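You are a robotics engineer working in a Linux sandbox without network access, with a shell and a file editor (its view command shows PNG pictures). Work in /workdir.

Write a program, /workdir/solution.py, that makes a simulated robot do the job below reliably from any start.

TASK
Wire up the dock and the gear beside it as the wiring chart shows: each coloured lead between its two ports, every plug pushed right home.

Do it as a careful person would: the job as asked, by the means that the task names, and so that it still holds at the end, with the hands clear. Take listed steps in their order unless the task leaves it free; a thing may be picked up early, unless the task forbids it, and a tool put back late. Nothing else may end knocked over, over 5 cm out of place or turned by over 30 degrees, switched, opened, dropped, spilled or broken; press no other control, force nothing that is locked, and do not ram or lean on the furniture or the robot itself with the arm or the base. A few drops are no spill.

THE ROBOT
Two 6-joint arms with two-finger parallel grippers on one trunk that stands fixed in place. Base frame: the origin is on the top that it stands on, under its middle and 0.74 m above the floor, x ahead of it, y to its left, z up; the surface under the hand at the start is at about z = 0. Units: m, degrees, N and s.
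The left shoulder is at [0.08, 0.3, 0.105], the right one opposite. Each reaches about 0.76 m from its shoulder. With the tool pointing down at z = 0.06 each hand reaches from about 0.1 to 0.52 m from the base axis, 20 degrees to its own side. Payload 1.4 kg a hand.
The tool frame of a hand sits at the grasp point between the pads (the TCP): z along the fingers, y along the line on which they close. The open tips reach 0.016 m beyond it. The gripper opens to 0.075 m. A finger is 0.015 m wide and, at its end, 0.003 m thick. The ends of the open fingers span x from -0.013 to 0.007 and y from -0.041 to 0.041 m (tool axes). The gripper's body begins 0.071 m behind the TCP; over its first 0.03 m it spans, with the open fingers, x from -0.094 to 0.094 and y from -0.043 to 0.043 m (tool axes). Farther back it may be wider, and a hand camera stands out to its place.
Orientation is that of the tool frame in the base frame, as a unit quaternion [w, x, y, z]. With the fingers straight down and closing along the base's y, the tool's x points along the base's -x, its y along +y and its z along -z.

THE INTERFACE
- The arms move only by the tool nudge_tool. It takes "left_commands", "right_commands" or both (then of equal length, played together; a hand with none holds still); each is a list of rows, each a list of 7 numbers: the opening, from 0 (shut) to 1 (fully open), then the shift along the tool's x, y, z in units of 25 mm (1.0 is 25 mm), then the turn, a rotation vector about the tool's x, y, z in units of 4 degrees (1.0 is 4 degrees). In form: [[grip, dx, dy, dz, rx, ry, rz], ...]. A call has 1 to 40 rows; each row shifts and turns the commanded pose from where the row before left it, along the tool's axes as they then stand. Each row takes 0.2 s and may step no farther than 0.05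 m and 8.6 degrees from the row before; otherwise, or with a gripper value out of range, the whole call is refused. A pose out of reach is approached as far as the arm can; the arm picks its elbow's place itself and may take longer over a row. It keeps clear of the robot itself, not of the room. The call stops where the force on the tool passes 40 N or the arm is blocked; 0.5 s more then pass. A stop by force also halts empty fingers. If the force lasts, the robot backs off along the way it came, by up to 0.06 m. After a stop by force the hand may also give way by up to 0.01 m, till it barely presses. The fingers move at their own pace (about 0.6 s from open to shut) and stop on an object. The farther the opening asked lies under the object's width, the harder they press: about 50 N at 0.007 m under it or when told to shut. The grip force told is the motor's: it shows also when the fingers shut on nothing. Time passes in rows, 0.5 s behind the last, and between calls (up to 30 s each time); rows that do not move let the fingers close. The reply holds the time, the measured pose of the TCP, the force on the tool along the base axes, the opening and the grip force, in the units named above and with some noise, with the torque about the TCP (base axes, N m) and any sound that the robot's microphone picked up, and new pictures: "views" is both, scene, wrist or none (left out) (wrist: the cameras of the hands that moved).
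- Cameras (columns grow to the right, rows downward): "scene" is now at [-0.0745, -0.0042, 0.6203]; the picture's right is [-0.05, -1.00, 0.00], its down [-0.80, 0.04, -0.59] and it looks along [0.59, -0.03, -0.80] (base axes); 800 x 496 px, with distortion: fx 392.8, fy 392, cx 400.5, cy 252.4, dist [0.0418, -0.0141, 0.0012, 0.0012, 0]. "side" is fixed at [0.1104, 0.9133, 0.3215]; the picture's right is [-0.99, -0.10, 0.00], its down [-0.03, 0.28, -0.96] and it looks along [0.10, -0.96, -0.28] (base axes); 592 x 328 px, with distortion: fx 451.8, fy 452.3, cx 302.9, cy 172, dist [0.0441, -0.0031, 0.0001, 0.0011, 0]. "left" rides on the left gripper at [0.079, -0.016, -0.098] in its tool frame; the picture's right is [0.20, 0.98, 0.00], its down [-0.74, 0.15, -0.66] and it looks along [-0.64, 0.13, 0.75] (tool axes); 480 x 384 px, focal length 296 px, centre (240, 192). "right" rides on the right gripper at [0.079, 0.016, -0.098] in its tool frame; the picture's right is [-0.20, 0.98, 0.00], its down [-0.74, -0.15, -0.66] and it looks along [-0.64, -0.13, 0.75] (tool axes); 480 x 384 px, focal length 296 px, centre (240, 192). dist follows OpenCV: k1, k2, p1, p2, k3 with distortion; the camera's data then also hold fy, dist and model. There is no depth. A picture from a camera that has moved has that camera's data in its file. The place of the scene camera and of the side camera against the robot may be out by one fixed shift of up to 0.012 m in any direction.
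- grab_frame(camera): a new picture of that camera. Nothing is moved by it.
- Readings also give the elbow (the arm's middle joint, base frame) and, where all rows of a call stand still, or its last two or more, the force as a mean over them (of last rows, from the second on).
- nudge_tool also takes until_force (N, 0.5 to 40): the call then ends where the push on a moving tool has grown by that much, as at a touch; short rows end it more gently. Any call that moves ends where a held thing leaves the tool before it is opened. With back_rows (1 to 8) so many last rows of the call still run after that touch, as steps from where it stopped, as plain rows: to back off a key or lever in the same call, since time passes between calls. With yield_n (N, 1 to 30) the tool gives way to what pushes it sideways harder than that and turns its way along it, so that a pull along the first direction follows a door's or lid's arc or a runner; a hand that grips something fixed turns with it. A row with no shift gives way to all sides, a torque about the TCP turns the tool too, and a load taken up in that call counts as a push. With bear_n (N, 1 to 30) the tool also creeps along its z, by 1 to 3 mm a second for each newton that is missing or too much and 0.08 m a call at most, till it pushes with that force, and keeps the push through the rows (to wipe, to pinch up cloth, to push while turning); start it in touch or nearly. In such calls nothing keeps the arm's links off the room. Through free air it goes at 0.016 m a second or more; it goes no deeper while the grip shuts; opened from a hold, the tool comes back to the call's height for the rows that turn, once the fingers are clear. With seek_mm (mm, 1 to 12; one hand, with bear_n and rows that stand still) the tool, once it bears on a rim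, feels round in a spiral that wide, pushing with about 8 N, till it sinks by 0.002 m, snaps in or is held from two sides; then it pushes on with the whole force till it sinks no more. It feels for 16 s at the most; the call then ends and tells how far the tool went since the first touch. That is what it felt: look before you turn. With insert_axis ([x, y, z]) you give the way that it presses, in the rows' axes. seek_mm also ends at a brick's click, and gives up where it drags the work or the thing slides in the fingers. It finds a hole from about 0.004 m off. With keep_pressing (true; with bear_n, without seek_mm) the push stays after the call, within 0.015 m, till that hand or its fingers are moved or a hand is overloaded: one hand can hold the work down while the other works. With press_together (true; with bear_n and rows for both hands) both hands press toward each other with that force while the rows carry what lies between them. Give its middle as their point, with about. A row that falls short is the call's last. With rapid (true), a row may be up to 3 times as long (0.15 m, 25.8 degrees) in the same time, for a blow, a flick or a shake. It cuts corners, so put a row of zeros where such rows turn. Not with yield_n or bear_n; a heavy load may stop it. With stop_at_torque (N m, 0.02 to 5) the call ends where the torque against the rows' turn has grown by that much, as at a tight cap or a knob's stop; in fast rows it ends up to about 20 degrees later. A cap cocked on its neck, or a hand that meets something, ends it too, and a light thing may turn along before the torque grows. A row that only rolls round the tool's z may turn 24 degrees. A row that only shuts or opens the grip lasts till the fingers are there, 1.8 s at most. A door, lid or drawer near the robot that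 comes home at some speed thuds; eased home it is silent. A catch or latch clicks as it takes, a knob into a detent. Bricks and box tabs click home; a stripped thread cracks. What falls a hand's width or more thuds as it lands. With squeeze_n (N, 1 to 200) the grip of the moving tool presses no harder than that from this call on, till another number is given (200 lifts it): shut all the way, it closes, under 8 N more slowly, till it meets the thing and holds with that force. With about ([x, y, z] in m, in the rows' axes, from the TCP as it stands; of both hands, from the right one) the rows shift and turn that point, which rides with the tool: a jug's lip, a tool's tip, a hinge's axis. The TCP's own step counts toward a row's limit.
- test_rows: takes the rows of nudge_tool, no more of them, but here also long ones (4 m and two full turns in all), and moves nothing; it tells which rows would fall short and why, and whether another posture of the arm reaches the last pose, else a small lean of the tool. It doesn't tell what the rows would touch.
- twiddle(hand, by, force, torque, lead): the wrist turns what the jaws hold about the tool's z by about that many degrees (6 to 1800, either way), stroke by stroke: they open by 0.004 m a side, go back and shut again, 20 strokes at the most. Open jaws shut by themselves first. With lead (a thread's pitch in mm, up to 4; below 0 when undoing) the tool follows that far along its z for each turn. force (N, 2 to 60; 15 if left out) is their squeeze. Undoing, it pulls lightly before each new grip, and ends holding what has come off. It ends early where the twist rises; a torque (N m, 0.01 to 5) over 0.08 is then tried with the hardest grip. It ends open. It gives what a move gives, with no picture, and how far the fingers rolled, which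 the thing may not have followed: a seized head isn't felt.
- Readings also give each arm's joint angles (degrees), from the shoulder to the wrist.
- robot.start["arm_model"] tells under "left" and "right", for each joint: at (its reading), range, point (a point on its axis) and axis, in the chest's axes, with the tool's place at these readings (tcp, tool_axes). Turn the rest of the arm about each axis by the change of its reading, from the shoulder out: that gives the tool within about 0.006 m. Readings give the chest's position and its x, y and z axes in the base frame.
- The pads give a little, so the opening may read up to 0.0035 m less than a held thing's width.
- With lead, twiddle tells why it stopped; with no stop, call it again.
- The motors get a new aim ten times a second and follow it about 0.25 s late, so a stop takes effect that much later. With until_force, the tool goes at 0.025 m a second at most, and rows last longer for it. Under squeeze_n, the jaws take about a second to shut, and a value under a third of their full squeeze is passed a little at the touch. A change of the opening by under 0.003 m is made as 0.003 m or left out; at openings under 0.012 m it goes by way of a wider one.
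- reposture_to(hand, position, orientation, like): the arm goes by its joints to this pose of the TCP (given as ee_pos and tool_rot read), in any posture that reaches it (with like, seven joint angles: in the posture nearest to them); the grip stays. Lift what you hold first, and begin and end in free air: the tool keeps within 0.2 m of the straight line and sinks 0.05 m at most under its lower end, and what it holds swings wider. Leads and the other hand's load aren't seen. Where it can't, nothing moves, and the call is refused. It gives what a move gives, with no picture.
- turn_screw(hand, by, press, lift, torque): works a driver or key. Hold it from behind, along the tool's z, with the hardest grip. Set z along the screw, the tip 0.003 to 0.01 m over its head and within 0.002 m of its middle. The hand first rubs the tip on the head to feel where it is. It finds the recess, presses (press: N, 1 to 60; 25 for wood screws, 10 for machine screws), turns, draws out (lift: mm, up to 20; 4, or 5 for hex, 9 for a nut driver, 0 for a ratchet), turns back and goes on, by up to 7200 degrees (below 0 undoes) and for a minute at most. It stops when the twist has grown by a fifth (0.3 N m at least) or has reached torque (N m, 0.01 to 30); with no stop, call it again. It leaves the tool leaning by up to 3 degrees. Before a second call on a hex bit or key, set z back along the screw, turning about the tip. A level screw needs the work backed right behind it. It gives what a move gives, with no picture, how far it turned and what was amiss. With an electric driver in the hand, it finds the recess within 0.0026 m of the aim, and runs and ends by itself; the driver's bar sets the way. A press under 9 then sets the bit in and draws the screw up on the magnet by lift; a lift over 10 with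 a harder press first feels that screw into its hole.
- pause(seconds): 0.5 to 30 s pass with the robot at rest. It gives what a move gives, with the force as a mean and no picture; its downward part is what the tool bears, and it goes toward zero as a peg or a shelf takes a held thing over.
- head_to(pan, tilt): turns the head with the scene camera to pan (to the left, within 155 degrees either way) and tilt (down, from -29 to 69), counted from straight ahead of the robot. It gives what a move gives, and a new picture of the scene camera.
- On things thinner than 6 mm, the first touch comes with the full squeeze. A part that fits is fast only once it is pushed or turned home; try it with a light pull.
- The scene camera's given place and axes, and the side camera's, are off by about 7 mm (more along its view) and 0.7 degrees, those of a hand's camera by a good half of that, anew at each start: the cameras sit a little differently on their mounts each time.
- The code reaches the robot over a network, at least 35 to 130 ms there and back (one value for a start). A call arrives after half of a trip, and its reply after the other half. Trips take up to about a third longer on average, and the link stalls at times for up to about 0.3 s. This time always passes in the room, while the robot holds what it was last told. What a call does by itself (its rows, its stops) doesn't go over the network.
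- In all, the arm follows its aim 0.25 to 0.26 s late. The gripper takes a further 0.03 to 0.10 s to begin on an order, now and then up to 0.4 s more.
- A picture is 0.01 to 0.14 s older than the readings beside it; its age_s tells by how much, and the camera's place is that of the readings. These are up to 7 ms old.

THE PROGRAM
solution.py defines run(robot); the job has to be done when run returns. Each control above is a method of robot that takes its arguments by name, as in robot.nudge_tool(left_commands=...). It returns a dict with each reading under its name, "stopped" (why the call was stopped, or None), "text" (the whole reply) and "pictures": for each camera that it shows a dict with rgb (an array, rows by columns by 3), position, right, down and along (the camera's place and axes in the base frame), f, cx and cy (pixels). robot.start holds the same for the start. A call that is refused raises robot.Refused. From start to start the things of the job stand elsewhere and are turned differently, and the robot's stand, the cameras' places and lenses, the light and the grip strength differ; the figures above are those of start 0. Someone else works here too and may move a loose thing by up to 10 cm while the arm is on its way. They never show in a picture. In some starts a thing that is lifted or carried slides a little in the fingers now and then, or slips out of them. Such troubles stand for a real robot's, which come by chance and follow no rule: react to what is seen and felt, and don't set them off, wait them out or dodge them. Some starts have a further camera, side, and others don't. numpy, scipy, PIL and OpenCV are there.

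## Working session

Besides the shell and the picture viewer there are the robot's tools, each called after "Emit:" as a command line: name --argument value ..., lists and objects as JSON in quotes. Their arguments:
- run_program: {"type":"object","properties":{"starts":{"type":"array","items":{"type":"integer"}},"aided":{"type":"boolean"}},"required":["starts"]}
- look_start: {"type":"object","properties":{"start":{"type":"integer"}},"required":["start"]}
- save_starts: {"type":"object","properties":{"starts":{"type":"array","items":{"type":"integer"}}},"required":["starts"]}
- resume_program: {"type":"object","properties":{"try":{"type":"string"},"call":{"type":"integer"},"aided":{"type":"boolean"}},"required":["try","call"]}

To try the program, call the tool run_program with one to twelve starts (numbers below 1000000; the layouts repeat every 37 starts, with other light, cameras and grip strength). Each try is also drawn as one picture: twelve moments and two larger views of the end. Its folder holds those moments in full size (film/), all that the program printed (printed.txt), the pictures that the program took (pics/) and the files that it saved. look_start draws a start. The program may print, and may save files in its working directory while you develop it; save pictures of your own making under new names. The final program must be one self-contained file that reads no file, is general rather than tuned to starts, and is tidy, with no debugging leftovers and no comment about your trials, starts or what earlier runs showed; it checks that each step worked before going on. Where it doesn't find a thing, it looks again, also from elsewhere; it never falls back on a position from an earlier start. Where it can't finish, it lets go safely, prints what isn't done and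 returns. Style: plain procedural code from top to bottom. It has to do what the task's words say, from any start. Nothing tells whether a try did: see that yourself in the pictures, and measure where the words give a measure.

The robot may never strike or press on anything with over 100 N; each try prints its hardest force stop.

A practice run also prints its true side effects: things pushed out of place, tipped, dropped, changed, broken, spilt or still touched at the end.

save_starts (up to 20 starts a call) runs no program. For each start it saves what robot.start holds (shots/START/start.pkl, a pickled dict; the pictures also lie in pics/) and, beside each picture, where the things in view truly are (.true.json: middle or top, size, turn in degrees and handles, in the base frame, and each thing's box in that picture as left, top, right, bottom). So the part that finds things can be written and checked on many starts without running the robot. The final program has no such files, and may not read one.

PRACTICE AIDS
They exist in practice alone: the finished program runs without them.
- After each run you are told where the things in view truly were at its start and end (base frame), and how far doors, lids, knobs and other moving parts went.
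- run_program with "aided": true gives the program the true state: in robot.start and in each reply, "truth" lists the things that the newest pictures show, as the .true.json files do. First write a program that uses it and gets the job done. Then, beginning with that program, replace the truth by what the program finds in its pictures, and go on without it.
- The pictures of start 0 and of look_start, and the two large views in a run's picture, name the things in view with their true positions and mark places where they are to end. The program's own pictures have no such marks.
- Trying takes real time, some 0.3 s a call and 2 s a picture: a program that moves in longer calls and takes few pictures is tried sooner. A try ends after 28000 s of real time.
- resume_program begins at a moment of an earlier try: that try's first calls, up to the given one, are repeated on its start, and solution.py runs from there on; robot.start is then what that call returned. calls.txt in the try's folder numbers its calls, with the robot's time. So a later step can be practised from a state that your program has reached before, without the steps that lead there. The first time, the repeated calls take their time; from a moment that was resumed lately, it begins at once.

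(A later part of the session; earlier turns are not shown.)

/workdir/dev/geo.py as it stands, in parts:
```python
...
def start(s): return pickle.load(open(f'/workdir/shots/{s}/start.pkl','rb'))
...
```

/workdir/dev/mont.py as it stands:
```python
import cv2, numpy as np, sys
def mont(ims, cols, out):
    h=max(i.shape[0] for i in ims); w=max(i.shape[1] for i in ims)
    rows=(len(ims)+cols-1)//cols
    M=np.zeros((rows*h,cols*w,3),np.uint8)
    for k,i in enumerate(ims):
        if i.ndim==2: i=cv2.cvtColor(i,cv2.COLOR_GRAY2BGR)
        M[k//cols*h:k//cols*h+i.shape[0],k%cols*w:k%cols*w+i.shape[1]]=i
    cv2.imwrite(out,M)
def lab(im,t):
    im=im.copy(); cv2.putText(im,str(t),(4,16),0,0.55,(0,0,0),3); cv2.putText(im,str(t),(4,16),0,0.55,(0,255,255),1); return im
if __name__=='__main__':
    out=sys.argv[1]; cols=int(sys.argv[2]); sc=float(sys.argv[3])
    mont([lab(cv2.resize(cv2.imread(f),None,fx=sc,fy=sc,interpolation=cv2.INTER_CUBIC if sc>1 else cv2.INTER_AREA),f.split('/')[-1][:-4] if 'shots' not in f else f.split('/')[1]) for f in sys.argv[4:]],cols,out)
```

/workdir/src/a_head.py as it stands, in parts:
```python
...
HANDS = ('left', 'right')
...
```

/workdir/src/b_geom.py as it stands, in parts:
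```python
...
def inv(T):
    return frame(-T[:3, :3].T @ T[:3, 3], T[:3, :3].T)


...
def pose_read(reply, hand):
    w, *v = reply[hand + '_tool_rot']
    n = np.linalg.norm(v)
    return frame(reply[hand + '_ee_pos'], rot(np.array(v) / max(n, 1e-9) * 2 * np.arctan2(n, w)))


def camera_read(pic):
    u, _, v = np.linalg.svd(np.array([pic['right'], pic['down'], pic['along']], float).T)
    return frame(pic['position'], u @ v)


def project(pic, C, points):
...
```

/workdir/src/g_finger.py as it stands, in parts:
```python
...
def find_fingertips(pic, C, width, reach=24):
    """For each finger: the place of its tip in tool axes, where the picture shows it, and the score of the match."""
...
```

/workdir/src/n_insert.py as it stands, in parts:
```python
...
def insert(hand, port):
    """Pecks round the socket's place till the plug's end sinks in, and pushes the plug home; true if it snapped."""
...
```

Emit:
run_program --starts '[283,284,285,286,287,288,289,290,291,292,293,294]'

```text
start 283: the program ran to its end; ended at 803 s after 607 calls; force stops 0; side effects: none; picture: runs/072_start283/film.png
truly, at the start (base frame, m): green lead middle [0.332, 0.325, 0.003]; green plug middle [0.389, 0.463, 0.006], turned -32.0 degrees; green plug middle [0.429, 0.428, 0.006], turned -32.0 degrees; blue lead middle [0.191, 0.322, 0.003]; blue plug middle [0.278, 0.431, 0.006], turned -27.0 degrees; red lead middle [0.37, 0.032, 0.003]; red plug middle [0.351, 0.178, 0.006], turned -3.0 degrees; red plug middle [0.403, 0.167, 0.006], turned -3.0 degrees; yellow lead middle [0.274, -0.037, 0.003]; yellow plug middle [0.242, 0.108, 0.007], turned 2.0 degrees; yellow plug middle [0.294, 0.103, 0.007], turned 2.0 degrees; black lead middle [0.187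, -0.235, 0.003]; black plug middle [0.145, -0.095, 0.007], turned 7.0 degrees; black plug middle [0.197, -0.097, 0.007], turned 7.0 degrees; purple lead middle [0.368, -0.33, 0.003]; purple plug middle [0.346, -0.185, 0.007], turned -2.0 degrees
truly, at the end (base frame, m): green lead middle [0.326, 0.326, 0.014]; green plug middle [0.458, 0.445, 0.03], turned -90.0 degrees; green plug middle [0.458, 0.215, 0.03], turned -90.0 degrees; blue lead middle [0.32, 0.238, 0.012]; blue plug middle [0.456, 0.325, 0.03], turned -90.0 degrees; blue plug middle [0.456, 0.165, 0.03], turned -90.0 degrees; red lead middle [0.344, 0.007, 0.013]; red plug middle [0.455, 0.115, 0.03], turned -90.0 degrees; red plug middle [0.456, -0.067, 0.03], turned -90.0 degrees; yellow lead middle [0.331, -0.059, 0.013]; yellow plug middle [0.457, 0.065, 0.03], turned -90.0 degrees; yellow plug middle [0.457, -0.152, 0.03], turned -90.0 degrees; black lead middle [0.34, -0.144, 0.013]; black plug middle [0.456, 0.015, 0.029], turned -90.0 degrees; black plug middle [0.456, -0.296, 0.03], turned -90.0 degrees; purple lead middle [0.319, -0.284, 0.011]

start 284: the program ran to its end; ended at 807 s after 608 calls; force stops 0; side effects: none; picture: runs/072_start284/film.png
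truly, at the start (base frame, m): green lead middle [0.41, 0.316, 0.003]; green plug middle [0.346, 0.451, 0.006], turned 16.0 degrees; green plug middle [0.398, 0.457, 0.006], turned 16.0 degrees; blue lead middle [0.201, 0.291, 0.003]; blue plug middle [0.219, 0.429, 0.006], turned 4.0 degrees; red lead middle [0.325, -0.1, 0.003]; red plug middle [0.328, 0.046, 0.006], turned -11.0 degrees; red plug middle [0.377, 0.028, 0.006], turned -11.0 degrees; yellow lead middle [0.193, -0.037, 0.003]; yellow plug middle [0.188, 0.112, 0.007], turned -10.0 degrees; yellow plug middle [0.238, 0.095, 0.007], turned -9.0 degrees; black lead middle [0.172, -0.18, 0.004]; black plug middle [0.142, -0.033, 0.007], turned -7.0 degrees; black plug middle [0.192, -0.049, 0.007], turned 12.0 degrees; purple lead middle [0.405, -0.319, 0.003]; purple plug middle [0.358, -0.185, 0.007], turned 18.0 degrees
truly, at the end (base frame, m): green lead middle [0.396, 0.312, 0.013]; green plug middle [0.458, 0.445, 0.03], turned -90.0 degrees; green plug middle [0.458, 0.215, 0.03], turned -90.0 degrees; blue lead middle [0.328, 0.223, 0.011]; blue plug middle [0.455, 0.325, 0.03], turned -90.0 degrees; blue plug middle [0.455, 0.165, 0.03], turned -90.0 degrees; red lead middle [0.323, 0.011, 0.012]; red plug middle [0.455, 0.115, 0.03], turned -90.0 degrees; red plug middle [0.455, -0.067, 0.03], turned -90.0 degrees; yellow lead middle [0.324, -0.049, 0.015]; yellow plug middle [0.458, 0.065, 0.03], turned -90.0 degrees; yellow plug middle [0.458, -0.152, 0.03], turned -90.0 degrees; black lead middle [0.339, -0.142, 0.015]; black plug middle [0.456, 0.015, 0.03], turned -90.0 degrees; black plug middle [0.456, -0.296, 0.03], turned -90.0 degrees; purple lead middle [0.319, -0.275, 0.011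]

start 285: the program ran to its end; ended at 2420 s after 1911 calls; force stops 0; side effects: none; picture: runs/072_start285/film.png
truly, at the start (base frame, m): green lead middle [0.328, 0.042, 0.005]; green plug middle [0.374, 0.185, 0.006], turned -29.0 degrees; green plug middle [0.418, 0.151, 0.006], turned -25.0 degrees; blue lead middle [0.32, 0.109, 0.003]; blue plug middle [0.272, 0.248, 0.006], turned 6.0 degrees; blue plug middle [0.324, 0.246, 0.006], turned 5.0 degrees; red lead middle [0.434, -0.288, 0.003]; red plug middle [0.38, -0.165, 0.006], turned 31.0 degrees; red plug middle [0.428, -0.144, 0.006], turned 31.0 degrees; yellow lead middle [0.245, -0.32, 0.003]; yellow plug middle [0.242, -0.171, 0.007], turned -9.0 degrees; yellow plug middle [0.292, -0.186, 0.007], turned -9.0 degrees; black lead middle [0.112, -0.468, 0.003]; black plug middle [0.147, -0.325, 0.007], turned -24.0 degrees; black plug middle [0.191, -0.353, 0.007], turned -24.0 degrees; purple lead middle [0.321, -0.589, 0.003]
truly, at the end (base frame, m): green lead middle [0.383, 0.007, 0.036]; green plug middle [0.458, -0.085, 0.03], turned 90.0 degrees; green plug middle [0.458, 0.145, 0.03], turned 91.0 degrees; blue lead middle [0.396, -0.046, 0.033]; blue plug middle [0.455, 0.025, 0.03], turned -90.0 degrees; blue plug middle [0.455, -0.135, 0.03], turned -90.0 degrees; red lead middle [0.323, -0.285, 0.012]; red plug middle [0.455, -0.185, 0.03], turned -89.0 degrees; red plug middle [0.455, -0.367, 0.03], turned -90.0 degrees; yellow lead middle [0.324, -0.35, 0.014]; yellow plug middle [0.458, -0.235, 0.03], turned -90.0 degrees; yellow plug middle [0.458, -0.452, 0.03], turned -90.0 degrees; black lead middle [0.339, -0.442, 0.014]; black plug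 middle [0.456, -0.285, 0.03], turned -90.0 degrees; black plug middle [0.456, -0.596, 0.03], turned -90.0 degrees; purple lead middle [0.319, -0.582, 0.012]

start 286: the program ran to its end; ended at 1103 s after 825 calls; force stops 0; side effects: none; picture: runs/072_start286/film.png
truly, at the start (base frame, m): green lead middle [0.399, 0.123, 0.003]; green plug middle [0.332, 0.256, 0.006], turned 17.0 degrees; green plug middle [0.385, 0.264, 0.006], turned 17.0 degrees; blue lead middle [0.169, 0.108, 0.003]; blue plug middle [0.154, 0.254, 0.006], turned -4.0 degrees; blue plug middle [0.205, 0.242, 0.006], turned -4.0 degrees; red lead middle [0.431, -0.189, 0.024]; red plug middle [0.358, -0.073, 0.006], turned 30.0 degrees; red plug middle [0.407, -0.054, 0.006], turned 30.0 degrees; yellow lead middle [0.288, -0.104, 0.003]; yellow plug middle [0.238, 0.036, 0.007], turned 9.0 degrees; yellow plug middle [0.291, 0.037, 0.007], turned 9.0 degrees; black lead middle [0.391, -0.291, 0.003]; black plug middle [0.361, -0.147, 0.007], turned 2.0 degrees; black plug middle [0.413, -0.154, 0.007], turned 2.0 degrees; purple lead middle [0.433, -0.407, 0.003]
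truly, at the end (base frame, m): green lead middle [0.326, 0.225, 0.012]; green plug middle [0.458, 0.345, 0.03], turned -90.0 degrees; green plug middle [0.458, 0.115, 0.03], turned -90.0 degrees; blue lead middle [0.32, 0.138, 0.013]; blue plug middle [0.455, 0.225, 0.03], turned -90.0 degrees; blue plug middle [0.455, 0.065, 0.03], turned -90.0 degrees; red lead middle [0.356, -0.134, 0.015]; red plug middle [0.455, 0.014, 0.03], turned -89.0 degrees; red plug middle [0.455, -0.167, 0.03], turned -90.0 degrees; yellow lead middle [0.325, -0.146, 0.013]; yellow plug middle [0.458, -0.035, 0.03], turned -90.0 degrees; yellow plug middle [0.458, -0.252, 0.03], turned -90.0 degrees; black lead middle [0.371, -0.237, 0.019]; black plug middle [0.455, -0.396, 0.031], turned -91.0 degrees; black plug middle [0.456, -0.085, 0.03], turned -90.0 degrees; purple lead middle [0.338, -0.326, 0.013]

start 287: the program ran to its end; ended at 965 s after 691 calls; force stops 0; side effects: none; picture: runs/072_start287/film.png
truly, at the start (base frame, m): green lead middle [0.385, 0.393, 0.003]; green plug middle [0.362, 0.54, 0.006], turned -1.0 degrees; green plug middle [0.414, 0.532, 0.006], turned -1.0 degrees; blue lead middle [0.234, 0.351, 0.003]; blue plug middle [0.156, 0.475, 0.006], turned 22.0 degrees; blue plug middle [0.207, 0.488, 0.006], turned 22.0 degrees; red lead middle [0.349, 0.092, 0.003]; red plug middle [0.36, 0.205, 0.006], turned -1.0 degrees; red plug middle [0.412, 0.196, 0.006], turned -1.0 degrees; yellow lead middle [0.228, 0.052, 0.003]; yellow plug middle [0.252, 0.199, 0.007], turned -19.0 degrees; yellow plug middle [0.298, 0.174, 0.007], turned -19.0 degrees; black lead middle [0.354, -0.07, 0.003]; black plug middle [0.361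, 0.077, 0.007], turned -12.0 degrees; black plug middle [0.41, 0.058, 0.007], turned -14.0 degrees; purple lead middle [0.441, -0.183, 0.003]
truly, at the end (base frame, m): green lead middle [0.353, 0.407, 0.012]; green plug middle [0.458, 0.545, 0.03], turned -90.0 degrees; green plug middle [0.458, 0.315, 0.03], turned -90.0 degrees; blue lead middle [0.328, 0.326, 0.012]; blue plug middle [0.455, 0.425, 0.03], turned -90.0 degrees; blue plug middle [0.455, 0.265, 0.03], turned -90.0 degrees; red lead middle [0.343, 0.14, 0.014]; red plug middle [0.455, 0.215, 0.03], turned -90.0 degrees; red plug middle [0.455, 0.033, 0.031], turned -90.0 degrees; yellow lead middle [0.325, 0.051, 0.015]; yellow plug middle [0.458, 0.165, 0.03], turned -90.0 degrees; yellow plug middle [0.458, -0.052, 0.03], turned -90.0 degrees; black lead middle [0.361, -0.044, 0.015]; black plug middle [0.456, 0.114, 0.03], turned -88.0 degrees; black plug middle [0.456, -0.196, 0.03], turned -90.0 degrees; purple lead middle [0.322, -0.157, 0.011]

start 288: the program ran to its end; ended at 796 s after 609 calls; force stops 0; side effects: none; picture: runs/072_start288/film.png
truly, at the start (base frame, m): green lead middle [0.401, 0.544, 0.004]; green plug middle [0.435, 0.588, 0.006], turned 33.0 degrees; green plug middle [0.479, 0.632, 0.006], turned 40.0 degrees; blue lead middle [0.281, 0.347, 0.003]; blue plug middle [0.17, 0.443, 0.006], turned 39.0 degrees; blue plug middle [0.215, 0.47, 0.006], turned 39.0 degrees; red lead middle [0.3, 0.097, 0.004]; red plug middle [0.337, 0.238, 0.006], turned -23.0 degrees; red plug middle [0.382, 0.211, 0.006], turned -23.0 degrees; yellow lead middle [0.271, 0.055, 0.005]; yellow plug middle [0.199, 0.177, 0.007], turned 9.0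 degrees; yellow plug middle [0.254, 0.201, 0.007], turned 15.0 degrees; black lead middle [0.212, -0.173, 0.003]; black plug middle [0.241, -0.029, 0.007], turned -21.0 degrees; black plug middle [0.285, -0.055, 0.007], turned -20.0 degrees; purple lead middle [0.3, -0.201, 0.003]
truly, at the end (base frame, m): green lead middle [0.392, 0.441, 0.021]; green plug middle [0.458, 0.545, 0.03], turned -90.0 degrees; green plug middle [0.458, 0.315, 0.03], turned -90.0 degrees; blue lead middle [0.32, 0.338, 0.012]; blue plug middle [0.455, 0.425, 0.03], turned -90.0 degrees; blue plug middle [0.455, 0.265, 0.03], turned -90.0 degrees; red lead middle [0.323, 0.121, 0.012]; red plug middle [0.455, 0.215, 0.03], turned -90.0 degrees; red plug middle [0.455, 0.033, 0.03], turned -90.0 degrees; yellow lead middle [0.331, 0.056, 0.013]; yellow plug middle [0.457, 0.165, 0.03], turned -89.0 degrees; yellow plug middle [0.457, -0.052, 0.03], turned -90.0 degrees; black lead middle [0.34, -0.045, 0.012]; black plug middle [0.456, 0.115, 0.03], turned -90.0 degrees; black plug middle [0.456, -0.196, 0.03], turned -90.0 degrees; purple lead middle [0.319, -0.177, 0.011]

start 289: the program ran to its end; ended at 703 s after 511 calls; force stops 0; side effects: none; picture: runs/072_start289/film.png
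truly, at the start (base frame, m): green lead middle [0.36, 0.164, 0.003]; green plug middle [0.396, 0.309, 0.006], turned -24.0 degrees; green plug middle [0.44, 0.281, 0.006], turned -24.0 degrees; blue lead middle [0.109, -0.011, 0.003]; blue plug middle [0.111, 0.136, 0.006], turned -11.0 degrees; blue plug middle [0.161, 0.119, 0.006], turned -11.0 degrees; red lead middle [0.395, -0.153, 0.003]; red plug middle [0.332, -0.021, 0.006], turned 16.0 degrees; red plug middle [0.384, -0.015, 0.006], turned 16.0 degrees; yellow lead middle [0.308, -0.2, 0.003]; yellow plug middle [0.224, -0.077, 0.007], turned 24.0 degrees; yellow plug middle [0.275, -0.063, 0.007], turned 24.0 degrees; black lead middle [0.219, -0.369, 0.003]; black plug middle [0.197, -0.224, 0.007], turned -1.0 degrees; black plug middle [0.249, -0.233, 0.007], turned -1.0 degrees; purple lead middle [0.338, -0.513, 0.003]
truly, at the end (base frame, m): green lead middle [0.326, 0.125, 0.014]; green plug middle [0.458, 0.245, 0.03], turned -90.0 degrees; green plug middle [0.458, 0.015, 0.03], turned -90.0 degrees; blue lead middle [0.32, 0.038, 0.012]; blue plug middle [0.455, 0.125, 0.03], turned -90.0 degrees; blue plug middle [0.455, -0.035, 0.03], turned -90.0 degrees; red lead middle [0.398, -0.19, 0.011]; red plug middle [0.455, -0.085, 0.03], turned -90.0 degrees; red plug middle [0.456, -0.267, 0.03], turned -90.0 degrees; yellow lead middle [0.333, -0.26, 0.012]; yellow plug middle [0.458, -0.135, 0.03], turned -90.0 degrees; yellow plug middle [0.458, -0.352, 0.03], turned -90.0 degrees; black lead middle [0.34, -0.344, 0.012]; black plug middle [0.456, -0.185, 0.03], turned -90.0 degrees; black plug middle [0.456, -0.496, 0.029], turned -90.0 degrees; purple lead middle [0.319, -0.486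, 0.011]

start 290: the program ran to its end; ended at 746 s after 555 calls; force stops 0; side effects: none; picture: runs/072_start290/film.png
truly, at the start (base frame, m): green lead middle [0.422, 0.354, 0.003]; green plug middle [0.424, 0.503, 0.006], turned -10.0 degrees; green plug middle [0.473, 0.486, 0.006], turned -10.0 degrees; blue lead middle [0.22, 0.352, 0.003]; blue plug middle [0.257, 0.494, 0.006], turned -25.0 degrees; blue plug middle [0.301, 0.465, 0.006], turned -25.0 degrees; red lead middle [0.309, -0.018, 0.003]; red plug middle [0.362, 0.119, 0.006], turned -31.0 degrees; red plug middle [0.402, 0.085, 0.006], turned -31.0 degrees; yellow lead middle [0.203, -0.041, 0.003]; yellow plug middle [0.216, 0.108, 0.007], turned -15.0 degrees; yellow plug middle [0.264, 0.087, 0.007], turned -15.0 degrees; black lead middle [0.193, -0.325, 0.003]; black plug middle [0.166, -0.181, 0.007], turned 1.0 degrees; black plug middle [0.218, -0.188, 0.007], turned 1.0 degrees; purple lead middle [0.339, -0.377, 0.003]
truly, at the end (base frame, m): green lead middle [0.346, 0.268, 0.014]; green plug middle [0.458, 0.395, 0.03], turned -90.0 degrees; green plug middle [0.458, 0.165, 0.03], turned -90.0 degrees; blue lead middle [0.323, 0.18, 0.012]; blue plug middle [0.455, 0.275, 0.03], turned -90.0 degrees; blue plug middle [0.455, 0.115, 0.03], turned -90.0 degrees; red lead middle [0.322, -0.032, 0.013]; red plug middle [0.455, 0.065, 0.03], turned -90.0 degrees; red plug middle [0.455, -0.117, 0.03], turned -90.0 degrees; yellow lead middle [0.325, -0.098, 0.013]; yellow plug middle [0.457, 0.015, 0.03], turned -90.0 degrees; yellow plug middle [0.458, -0.202, 0.03], turned -90.0 degrees; black lead middle [0.34, -0.195, 0.012]; black plug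 middle [0.455, -0.035, 0.029], turned -90.0 degrees; black plug middle [0.456, -0.346, 0.03], turned -90.0 degrees; purple lead middle [0.319, -0.334, 0.011]

start 291: the program ran to its end; ended at 9672 s after 12664 calls; force stops 0; side effects: none; picture: runs/072_start291/film.png
truly, at the start (base frame, m): green lead middle [0.289, 0.469, 0.003]; green plug middle [0.336, 0.614, 0.006], turned -37.0 degrees; green plug middle [0.372, 0.576, 0.006], turned -37.0 degrees; blue lead middle [0.205, 0.312, 0.003]; blue plug middle [0.164, 0.453, 0.006], turned 6.0 degrees; red lead middle [0.359, 0.121, 0.003]; red plug middle [0.383, 0.265, 0.006], turned -16.0 degrees; red plug middle [0.429, 0.241, 0.006], turned -15.0 degrees; yellow lead middle [0.343, 0.138, 0.005]; yellow plug middle [0.254, 0.261, 0.007], turned 20.0 degrees; yellow plug middle [0.317, 0.274, 0.007], turned 31.0 degrees; black lead middle [0.143, -0.092, 0.003]; black plug middle [0.129, 0.054, 0.007], turned -4.0 degrees; black plug middle [0.18, 0.042, 0.007], turned -4.0 degrees; purple lead middle [0.363, -0.202, 0.003]; purple plug middle [0.372, -0.055, 0.007], turned -13.0 degrees
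truly, at the end (base frame, m): green lead middle [0.327, 0.419, 0.013]; green plug middle [0.458, 0.545, 0.03], turned -90.0 degrees; green plug middle [0.458, 0.315, 0.03], turned -90.0 degrees; blue lead middle [0.178, 0.148, 0.003]; blue plug middle [0.334, 0.19, 0.006], turned -88.0 degrees; blue plug middle [0.281, 0.168, 0.006], turned -81.0 degrees; red lead middle [0.26, -0.005, 0.009]; red plug middle [0.196, 0.072, 0.007], turned -99.0 degrees; red plug middle [0.455, 0.033, 0.03], turned -89.0 degrees; yellow lead middle [0.245, 0.016, 0.01]; yellow plug middle [0.23, 0.135, 0.007], turned -105.0 degrees; yellow plug middle [0.457, -0.052, 0.03], turned -90.0 degrees; black lead middle [0.37, -0.037, 0.017]; black plug middle [0.456, -0.196, 0.03], turned -90.0 degrees; black plug middle [0.456, 0.115, 0.03], turned -89.0 degrees; purple lead middle [0.319, -0.187, 0.012]
Not done: the blue lead is not in the USB port of the label maker
Not done: the blue lead is not in the USB 1 port of the dock
Not done: the red lead is not in the USB 2 port of the dock
Not done: the yellow lead is not in the LAN port of the dock

start 292: the program ran to its end; ended at 852 s after 727 calls; force stops 0; side effects: none; picture: runs/072_start292/film.png
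truly, at the start (base frame, m): green lead middle [0.419, 0.115, 0.003]; green plug middle [0.429, 0.245, 0.006], turned 10.0 degrees; green plug middle [0.482, 0.246, 0.006], turned 10.0 degrees; blue lead middle [0.246, -0.088, 0.003]; blue plug middle [0.22, 0.057, 0.006], turned 0.0 degrees; blue plug middle [0.272, 0.049, 0.006], turned 0.0 degrees; red lead middle [0.377, -0.386, 0.003]; red plug middle [0.386, -0.24, 0.006], turned -14.0 degrees; red plug middle [0.435, -0.26, 0.006], turned -14.0 degrees; yellow lead middle [0.229, -0.361, 0.003]; yellow plug middle [0.209, -0.211, 0.007], turned -27.0 degrees; yellow plug middle [0.252, -0.242, 0.007], turned -27.0 degrees; black lead middle [0.116, -0.47, 0.003]; black plug middle [0.158, -0.329, 0.007], turned -26.0 degrees; black plug middle [0.201, -0.359, 0.007], turned -26.0 degrees; purple lead middle [0.44, -0.65, 0.003]
truly, at the end (base frame, m): green lead middle [0.342, 0.04, 0.015]; green plug middle [0.458, 0.145, 0.03], turned -90.0 degrees; green plug middle [0.458, -0.085, 0.03], turned -90.0 degrees; blue lead middle [0.32, -0.062, 0.012]; blue plug middle [0.456, 0.025, 0.03], turned -90.0 degrees; blue plug middle [0.455, -0.135, 0.03], turned -90.0 degrees; red lead middle [0.322, -0.285, 0.012]; red plug middle [0.455, -0.185, 0.03], turned -90.0 degrees; red plug middle [0.455, -0.367, 0.03], turned -90.0 degrees; yellow lead middle [0.332, -0.369, 0.014]; yellow plug middle [0.457, -0.235, 0.03], turned -90.0 degrees; yellow plug middle [0.458, -0.452, 0.03], turned -90.0 degrees; black lead middle [0.339, -0.442, 0.014]; black plug middle [0.456, -0.285, 0.03], turned -89.0 degrees; black plug middle [0.456, -0.596, 0.03], turned -90.0 degrees; purple lead middle [0.362, -0.619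, 0.02]

start 293: the program ran to its end; ended at 1907 s after 1288 calls; force stops 0; side effects: none; picture: runs/072_start293/film.png
truly, at the start (base frame, m): green lead middle [0.376, 0.283, 0.003]; green plug middle [0.401, 0.43, 0.006], turned -21.0 degrees; green plug middle [0.449, 0.406, 0.006], turned -18.0 degrees; blue lead middle [0.373, 0.324, 0.005]; blue plug middle [0.289, 0.444, 0.006], turned 21.0 degrees; blue plug middle [0.34, 0.459, 0.006], turned 25.0 degrees; red lead middle [0.437, -0.065, 0.003]; red plug middle [0.385, 0.051, 0.006], turned 39.0 degrees; red plug middle [0.431, 0.078, 0.006], turned 39.0 degrees; yellow lead middle [0.309, -0.175, 0.003]; yellow plug middle [0.3, -0.027, 0.007], turned -6.0 degrees; yellow plug middle [0.35, -0.04, 0.007], turned -6.0 degrees; black lead middle [0.421, -0.5, 0.003]; black plug middle [0.365, -0.364, 0.007], turned 12.0 degrees; black plug middle [0.418, -0.361, 0.007], turned 12.0 degrees; purple lead middle [0.437, -0.349, 0.029]
truly, at the end (base frame, m): green lead middle [0.363, 0.216, 0.016]; green plug middle [0.458, 0.345, 0.03], turned -90.0 degrees; green plug middle [0.458, 0.115, 0.03], turned 90.0 degrees; blue lead middle [0.336, 0.18, 0.018]; blue plug middle [0.455, 0.225, 0.03], turned -90.0 degrees; blue plug middle [0.455, 0.065, 0.03], turned -90.0 degrees; red lead middle [0.355, -0.03, 0.024]; red plug middle [0.455, 0.015, 0.03], turned -90.0 degrees; red plug middle [0.455, -0.167, 0.03], turned -90.0 degrees; yellow lead middle [0.341, -0.17, 0.012]; yellow plug middle [0.457, -0.035, 0.03], turned -89.0 degrees; yellow plug middle [0.457, -0.252, 0.03], turned -90.0 degrees; black lead middle [0.378, -0.204, 0.015]; black plug middle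 [0.456, -0.085, 0.029], turned -90.0 degrees; black plug middle [0.456, -0.396, 0.03], turned -90.0 degrees; purple lead middle [0.416, -0.38, 0.015]

start 294: the program ran to its end; ended at 787 s after 615 calls; force stops 2, the hardest at 44 N; side effects: none; picture: runs/072_start294/film.png
truly, at the start (base frame, m): green lead middle [0.291, 0.482, 0.003]; green plug middle [0.325, 0.631, 0.006], turned -32.0 degrees; green plug middle [0.365, 0.597, 0.006], turned -32.0 degrees; blue lead middle [0.197, 0.44, 0.003]; blue plug middle [0.228, 0.583, 0.006], turned -22.0 degrees; blue plug middle [0.273, 0.556, 0.006], turned -22.0 degrees; red lead middle [0.399, 0.09, 0.003]; red plug middle [0.389, 0.236, 0.006], turned -6.0 degrees; red plug middle [0.44, 0.223, 0.006], turned -6.0 degrees; yellow lead middle [0.148, 0.09, 0.003]; yellow plug middle [0.198, 0.23, 0.007], turned -29.0 degrees; yellow plug middle [0.239, 0.198, 0.007], turned -29.0 degrees; black lead middle [0.092, -0.065, 0.004]; black plug middle [0.128, 0.077, 0.007], turned -25.0 degrees; black plug middle [0.173, 0.049, 0.007], turned -24.0 degrees; purple lead middle [0.385, -0.226, 0.003]
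truly, at the end (base frame, m): green lead middle [0.327, 0.418, 0.014]; green plug middle [0.458, 0.545, 0.03], turned -90.0 degrees; green plug middle [0.458, 0.315, 0.03], turned -90.0 degrees; blue lead middle [0.32, 0.338, 0.012]; blue plug middle [0.455, 0.425, 0.03], turned -90.0 degrees; blue plug middle [0.455, 0.265, 0.03], turned -90.0 degrees; red lead middle [0.322, 0.119, 0.012]; red plug middle [0.455, 0.215, 0.03], turned -90.0 degrees; red plug middle [0.455, 0.033, 0.03], turned -90.0 degrees; yellow lead middle [0.324, 0.051, 0.015]; yellow plug middle [0.457, 0.165, 0.03], turned -90.0 degrees; yellow plug middle [0.458, -0.052, 0.03], turned -90.0 degrees; black lead middle [0.339, -0.043, 0.014]; black plug middle [0.456, 0.115, 0.03], turned -89.0 degrees; black plug middle [0.456, -0.196, 0.03], turned -90.0 degrees; purple lead middle [0.319, -0.187, 0.011]
```

```bash
cd /workdir; ls runs/072_start291/pics | grep png | sort -n | head -150 | tr '\n' ' '; ls runs/072_start291/pics | grep -c png
```

```text
000_left.png 000_right.png 000_scene.png 000_side.png 008_scene.png 009_scene.png 010_left.png 011_left.png 012_left.png 014_left.png 015_left.png 016_left.png 018_left.png 019_left.png 021_left.png 022_left.png 046_right.png 048_right.png 049_right.png 050_right.png 052_right.png 053_right.png 082_scene.png 083_left.png 090_left.png 094_left.png 100_left.png 202_scene.png 205_right.png 212_right.png 215_right.png 218_right.png 224_right.png 241_left.png 242_left.png 254_left.png 255_left.png 277_left.png 281_scene.png 282_left.png 288_left.png 291_left.png 298_left.png 392_scene.png 395_left.png 404_left.png 411_left.png 414_left.png 417_left.png 422_left.png 515_scene.png 518_left.png 531_left.png 534_left.png 537_left.png 542_left.png 636_scene.png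 637_right.png 643_right.png 646_right.png 651_right.png 665_right.png 669_scene.png 670_right.png 676_right.png 679_right.png 684_right.png 698_right.png 701_scene.png 702_left.png 708_left.png 711_left.png 714_left.png 719_left.png 810_scene.png 813_right.png 829_right.png 830_right.png 846_right.png 856_right.png 859_scene.png 862_left.png 868_left.png 871_left.png 876_left.png 969_scene.png 979_right.png 988_right.png 1000_right.png 1023_right.png 1032_right.png 1042_right.png 1066_right.png 1243_scene.png 1246_right.png 1286_right.png 1295_right.png 1313_right.png 1323_right.png 1324_right.png 1325_right.png 1335_right.png 1338_scene.png 1339_right.png 1345_right.png 1348_right.png 1353_right.png 1367_right.png 1370_scene.png 1374_left.png 1405_left.png 1408_left.png 1411_left.png 1416_left.png 1506_scene.png 1509_left.png 1515_left.png 1518_left.png 1521_left.png 1526_left.png 1616_scene.png 1619_left.png 1625_left.png 1628_left.png 1633_left.png 1723_scene.png 1726_scene.png 1727_left.png 1742_left.png 1743_left.png 1749_left.png 1752_left.png 1757_left.png 1847_scene.png 1858_right.png 1864_right.png 1867_right.png 1872_right.png 1886_right.png 1889_scene.png 1890_right.png 1896_right.png 1899_right.png 1905_right.png 1925_left.png 1928_scene.png 1929_left.png 1937_left.png 1940_left.png 1943_left.png 319
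```

View /workdir/runs/072_start291/film.png

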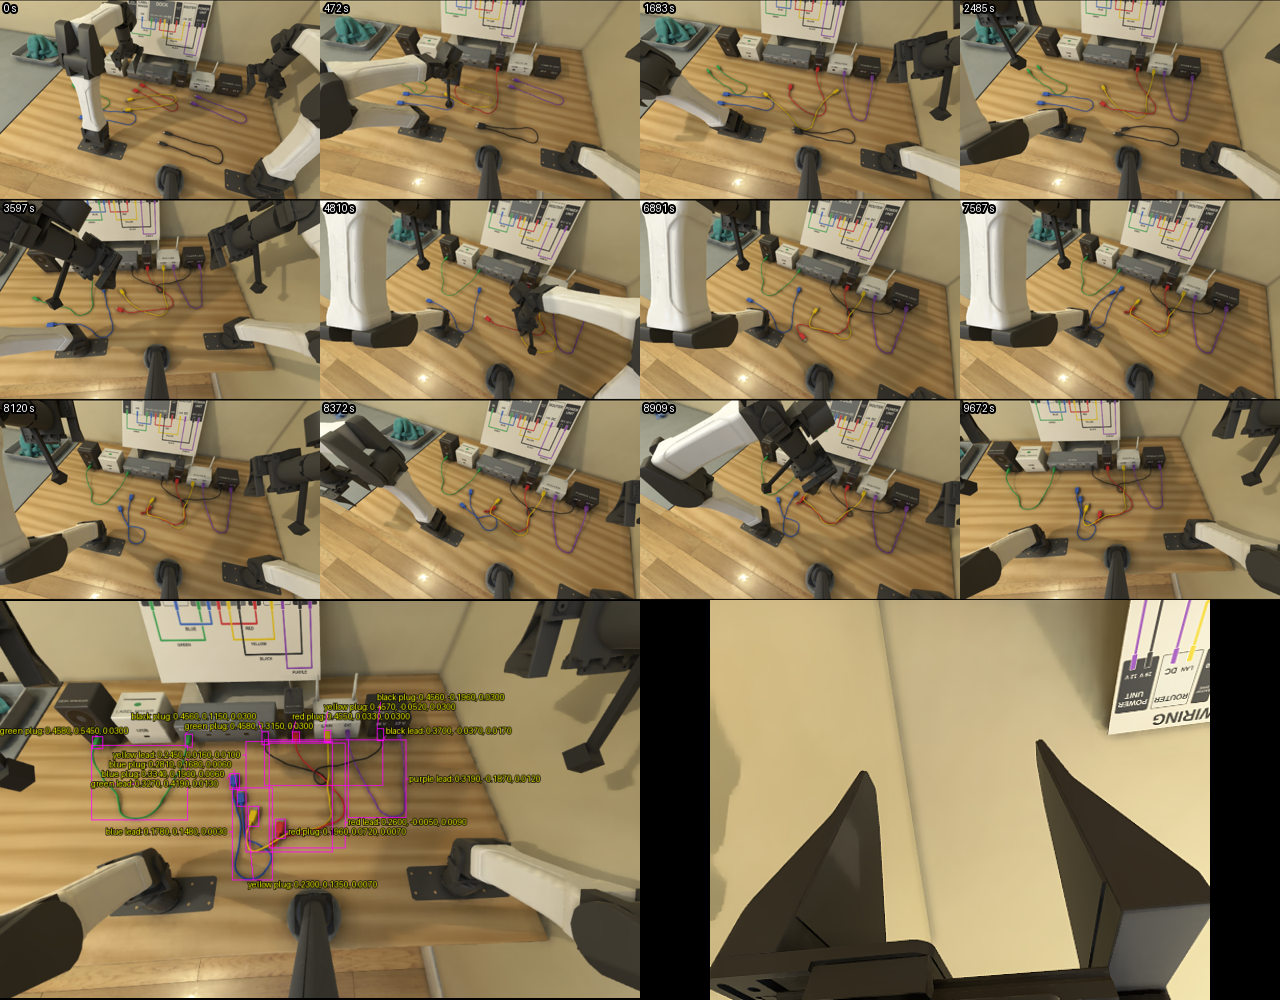

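```bash
cd /workdir; rm -f v/a.png; python3 - <<'E'
import cv2,numpy as np,glob,os
ims=[]
for n in (0,10,12,16,21,22,90,94,100,288,291,298):
    f=f'runs/072_start291/pics/{n:03d}_left.png'
    im=cv2.imread(f)[:260]
    cv2.putText(im,os.path.basename(f),(5,255),0,.5,(255,255,255),1); ims.append(im)
cv2.imwrite('v/a.png',np.vstack([np.hstack(ims[i:i+3]) for i in range(0,len(ims),3)]))
E
cat src/t2.py src/t1.py
```

```text
_run = run
def run(robot):
    try: _run(robot)
    finally: done()
_slide=slide
def slide(h,T,**k):
    r=_slide(h,T,**k); show(h,'slide %.1f'%(T[2,3]*1000)); return r
def run(robot):
    begin(robot)
    try:
        say(get_ready(), S['wiring'])
        for h in HANDS: say(h,len(S['fixes'][h]),len(S['touches'][h]),h in S['tips'],'\n',S['cal'][h])
        v=desk_view(0)
    finally: done()
```

View /workdir/v/a.png

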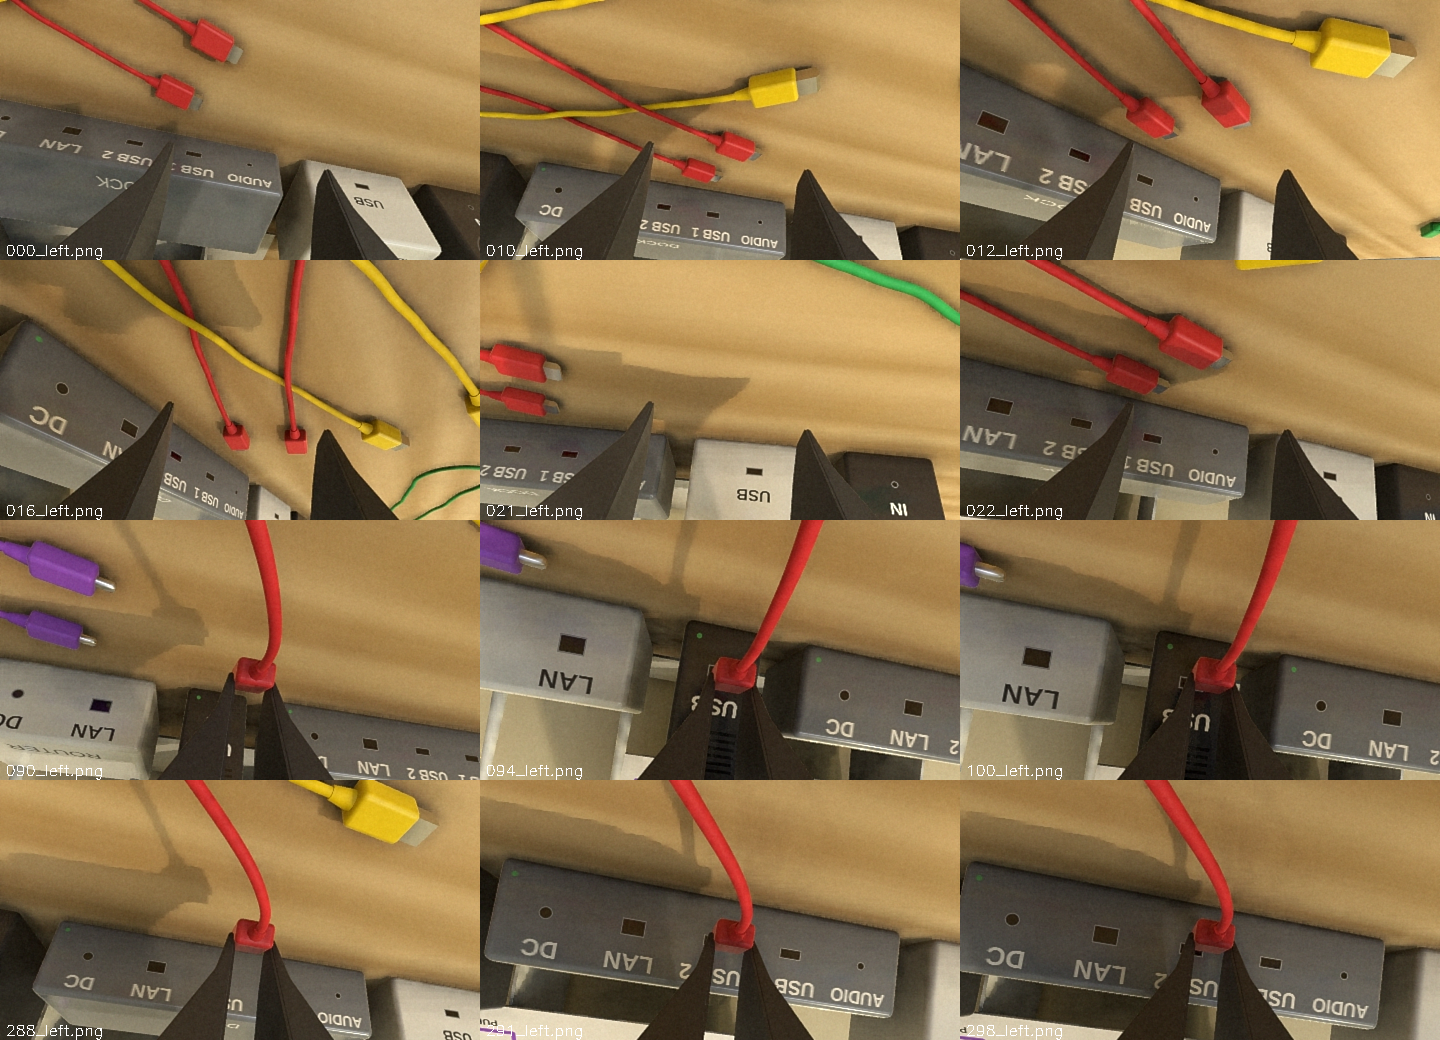

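```bash
cd /workdir; cat dev/rl.py | head -40; cat > dev/tips.py <<'E'
import sys,glob,json,pickle,os; sys.path.insert(0,'/workdir')
import numpy as np,cv2
ns={}; exec(''.join(open(f).read() for f in sorted(glob.glob('/workdir/src/[a-w]_*.py'))),ns); globals().update(ns)
st=pickle.load(open(sorted(glob.glob('/workdir/shots/*/start.pkl'))[0],'rb'))
M={h:inv(pose_read(st,h))@camera_read(st['pictures'][h]) for h in HANDS}
def load(f):
    p=json.load(open(f[:-4]+'.json')); p['rgb']=cv2.imread(f)[...,::-1].copy(); return p
def survey(d,h):
    fs=sorted(glob.glob(d+'/pics/*.png'),key=lambda f:int(os.path.basename(f).split('_')[0])); out=[]; scenes=0
    for f in fs:
        n=int(os.path.basename(f).split('_')[0])
        if 'scene' in f and n>30: break
        if f.endswith(h+'.png') and n>0: out.append(f)
    return out
if __name__=='__main__':
    for f in survey(sys.argv[1],sys.argv[2]):
        r=find_fingertips(load(f),M[sys.argv[2]],.0749)
        print(os.path.basename(f),[(np.round(a,1).tolist(),round(float(s),3)) for _,a,s in r])
    print([project(load(f),M[sys.argv[2]],t)[0].round(1) for t,_,_ in r])
E
python3 dev/tips.py runs/072_start291 left; python3 dev/tips.py runs/072_start291 right;  python3 dev/tips.py runs/071_start254 left
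```

```text
import glob,pickle,cv2,numpy as np,sys,os
sys.path.insert(0,'/workdir/dev')
from mont import *
def rundir(n):
    n=str(n)
    return f"/workdir/runs/{int(n.split('_')[0]):03d}_start{n.split('_')[1]}" if '_' in n else sorted(glob.glob(f'/workdir/runs/{int(n):03d}_*'))[0]
def loadrun(n):
    d=rundir(n); D=pickle.load(open(d+'/log.pkl','rb')); log=D['log']
    for cam in ('left','right','scene','side'):
        fs=sorted(glob.glob(f'{d}/pics/*_{cam}.png'),key=lambda f:int(os.path.basename(f).split('_')[0])); rs=[r for r in log if cam in r['pictures']]
        for r,f in zip(rs[::-1],fs[::-1]): r['pictures'][cam]['file']=f
    log=[dict(pictures={})]*D['S'].get('call0',0)+log
    return log,D['S']
def pic(r,cam=None):
    cam=cam or [c for c in r['pictures']][0]
    p=dict(r['pictures'][cam]); p['rgb']=cv2.imread(p['file'])[...,::-1].copy(); return p
def up(p): return np.ascontiguousarray(p['rgb'][...,::-1] if 'dist' in p else p['rgb'][::-1,::-1,::-1])
def lib():
    return ''.join(open(f).read() for f in sorted(glob.glob('/workdir/src/[a-w]_*.py')))
if __name__=='__main__':
    # run cols scale [crop=x0,y0,x1,y1] idx...
    log,_=loadrun(sys.argv[1]); cols=int(sys.argv[2]); sc=float(sys.argv[3]); a=sys.argv[4:]; crop=None
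    if a[0].startswith('crop='): crop=list(map(int,a[0][5:].split(','))); a=a[1:]
    idx=[]
    for t in a: idx+=list(range(int(t.split('-')[0]),int(t.split('-')[-1])+1))
    ims=[]
    for i in idx:
        if i>=len(log): continue
        for c in log[i]['pictures']:
            im=up(pic(log[i],c))
            if crop and c in('left','right'): im=im[crop[1]:crop[3],crop[0]:crop[2]]
            k=sc*.6 if c=='scene' and len(idx)>4 and any(cc!='scene' for j in idx if j<len(log) for cc in log[j]['pictures']) else sc
            ims.append(lab(cv2.resize(im,None,fx=k,fy=k,interpolation=cv2.INTER_CUBIC if k>1 else cv2.INTER_AREA),f'{i} {c[0]}'))
    mont(ims,cols,'/workdir/v/a.png'); print(len(ims))
010_left.png [([326.9, 169.8], 0.983), ([169.5, 142.7], 0.83)]
011_left.png [([326.8, 169.6], 0.982), ([171.5, 141.3], 0.806)]
012_left.png [([326.9, 169.8], 0.986), ([165.8, 150.1], 0.734)]
014_left.png [([326.7, 169.6], 0.961), ([161.0, 158.1], 0.582)]
015_left.png [([326.2, 172.9], 0.814), ([170.6, 142.4], 0.918)]
016_left.png [([327.0, 169.8], 0.981), ([169.9, 142.0], 0.904)]
018_left.png [([326.8, 169.6], 0.978), ([169.6, 142.0], 0.821)]
019_left.png [([326.8, 169.7], 0.986), ([170.7, 142.1], 0.916)]
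021_left.png [([326.7, 169.5], 0.975), ([169.8, 143.1], 0.915)]
022_left.png [([326.8, 169.5], 0.87), ([163.4, 153.7], 0.671)]
[array([324.8, 163.6]), array([157.6, 134.1])]
046_right.png [([316.2, 135.4], 0.963), ([146.1, 164.5], 0.879)]
048_right.png [([316.2, 135.1], 0.969), ([146.5, 163.8], 0.98)]
049_right.png [([316.2, 135.1], 0.968), ([145.7, 162.7], 0.772)]
050_right.png [([316.3, 135.0], 0.973), ([139.3, 141.4], 0.717)]
052_right.png [([315.3, 132.2], 0.817), ([146.3, 163.9], 0.986)]
053_right.png [([316.5, 134.7], 0.969), ([163.1, 161.0], 0.727)]
[array([322.5, 137.1]), array([154.9, 166.9])]
010_left.png [([322.4, 169.0], 0.984), ([155.9, 140.6], 0.931)]
011_left.png [([322.2, 169.1], 0.978), ([156.8, 140.5], 0.912)]
012_left.png [([322.5, 169.1], 0.983), ([149.8, 149.2], 0.767)]
014_left.png [([322.4, 168.9], 0.973), ([148.5, 151.1], 0.678)]
015_left.png [([322.0, 169.1], 0.815), ([156.2, 141.0], 0.95)]
016_left.png [([322.6, 169.2], 0.98), ([155.7, 139.8], 0.907)]
018_left.png [([322.3, 168.8], 0.977), ([154.6, 142.2], 0.831)]
019_left.png [([322.2, 169.0], 0.981), ([156.4, 140.2], 0.948)]
021_left.png [([322.2, 168.8], 0.976), ([155.8, 140.9], 0.957)]
022_left.png [([322.6, 168.9], 0.957), ([177.5, 122.8], 0.775)]
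[array([324.8, 163.6]), array([157.6, 134.1])]
```

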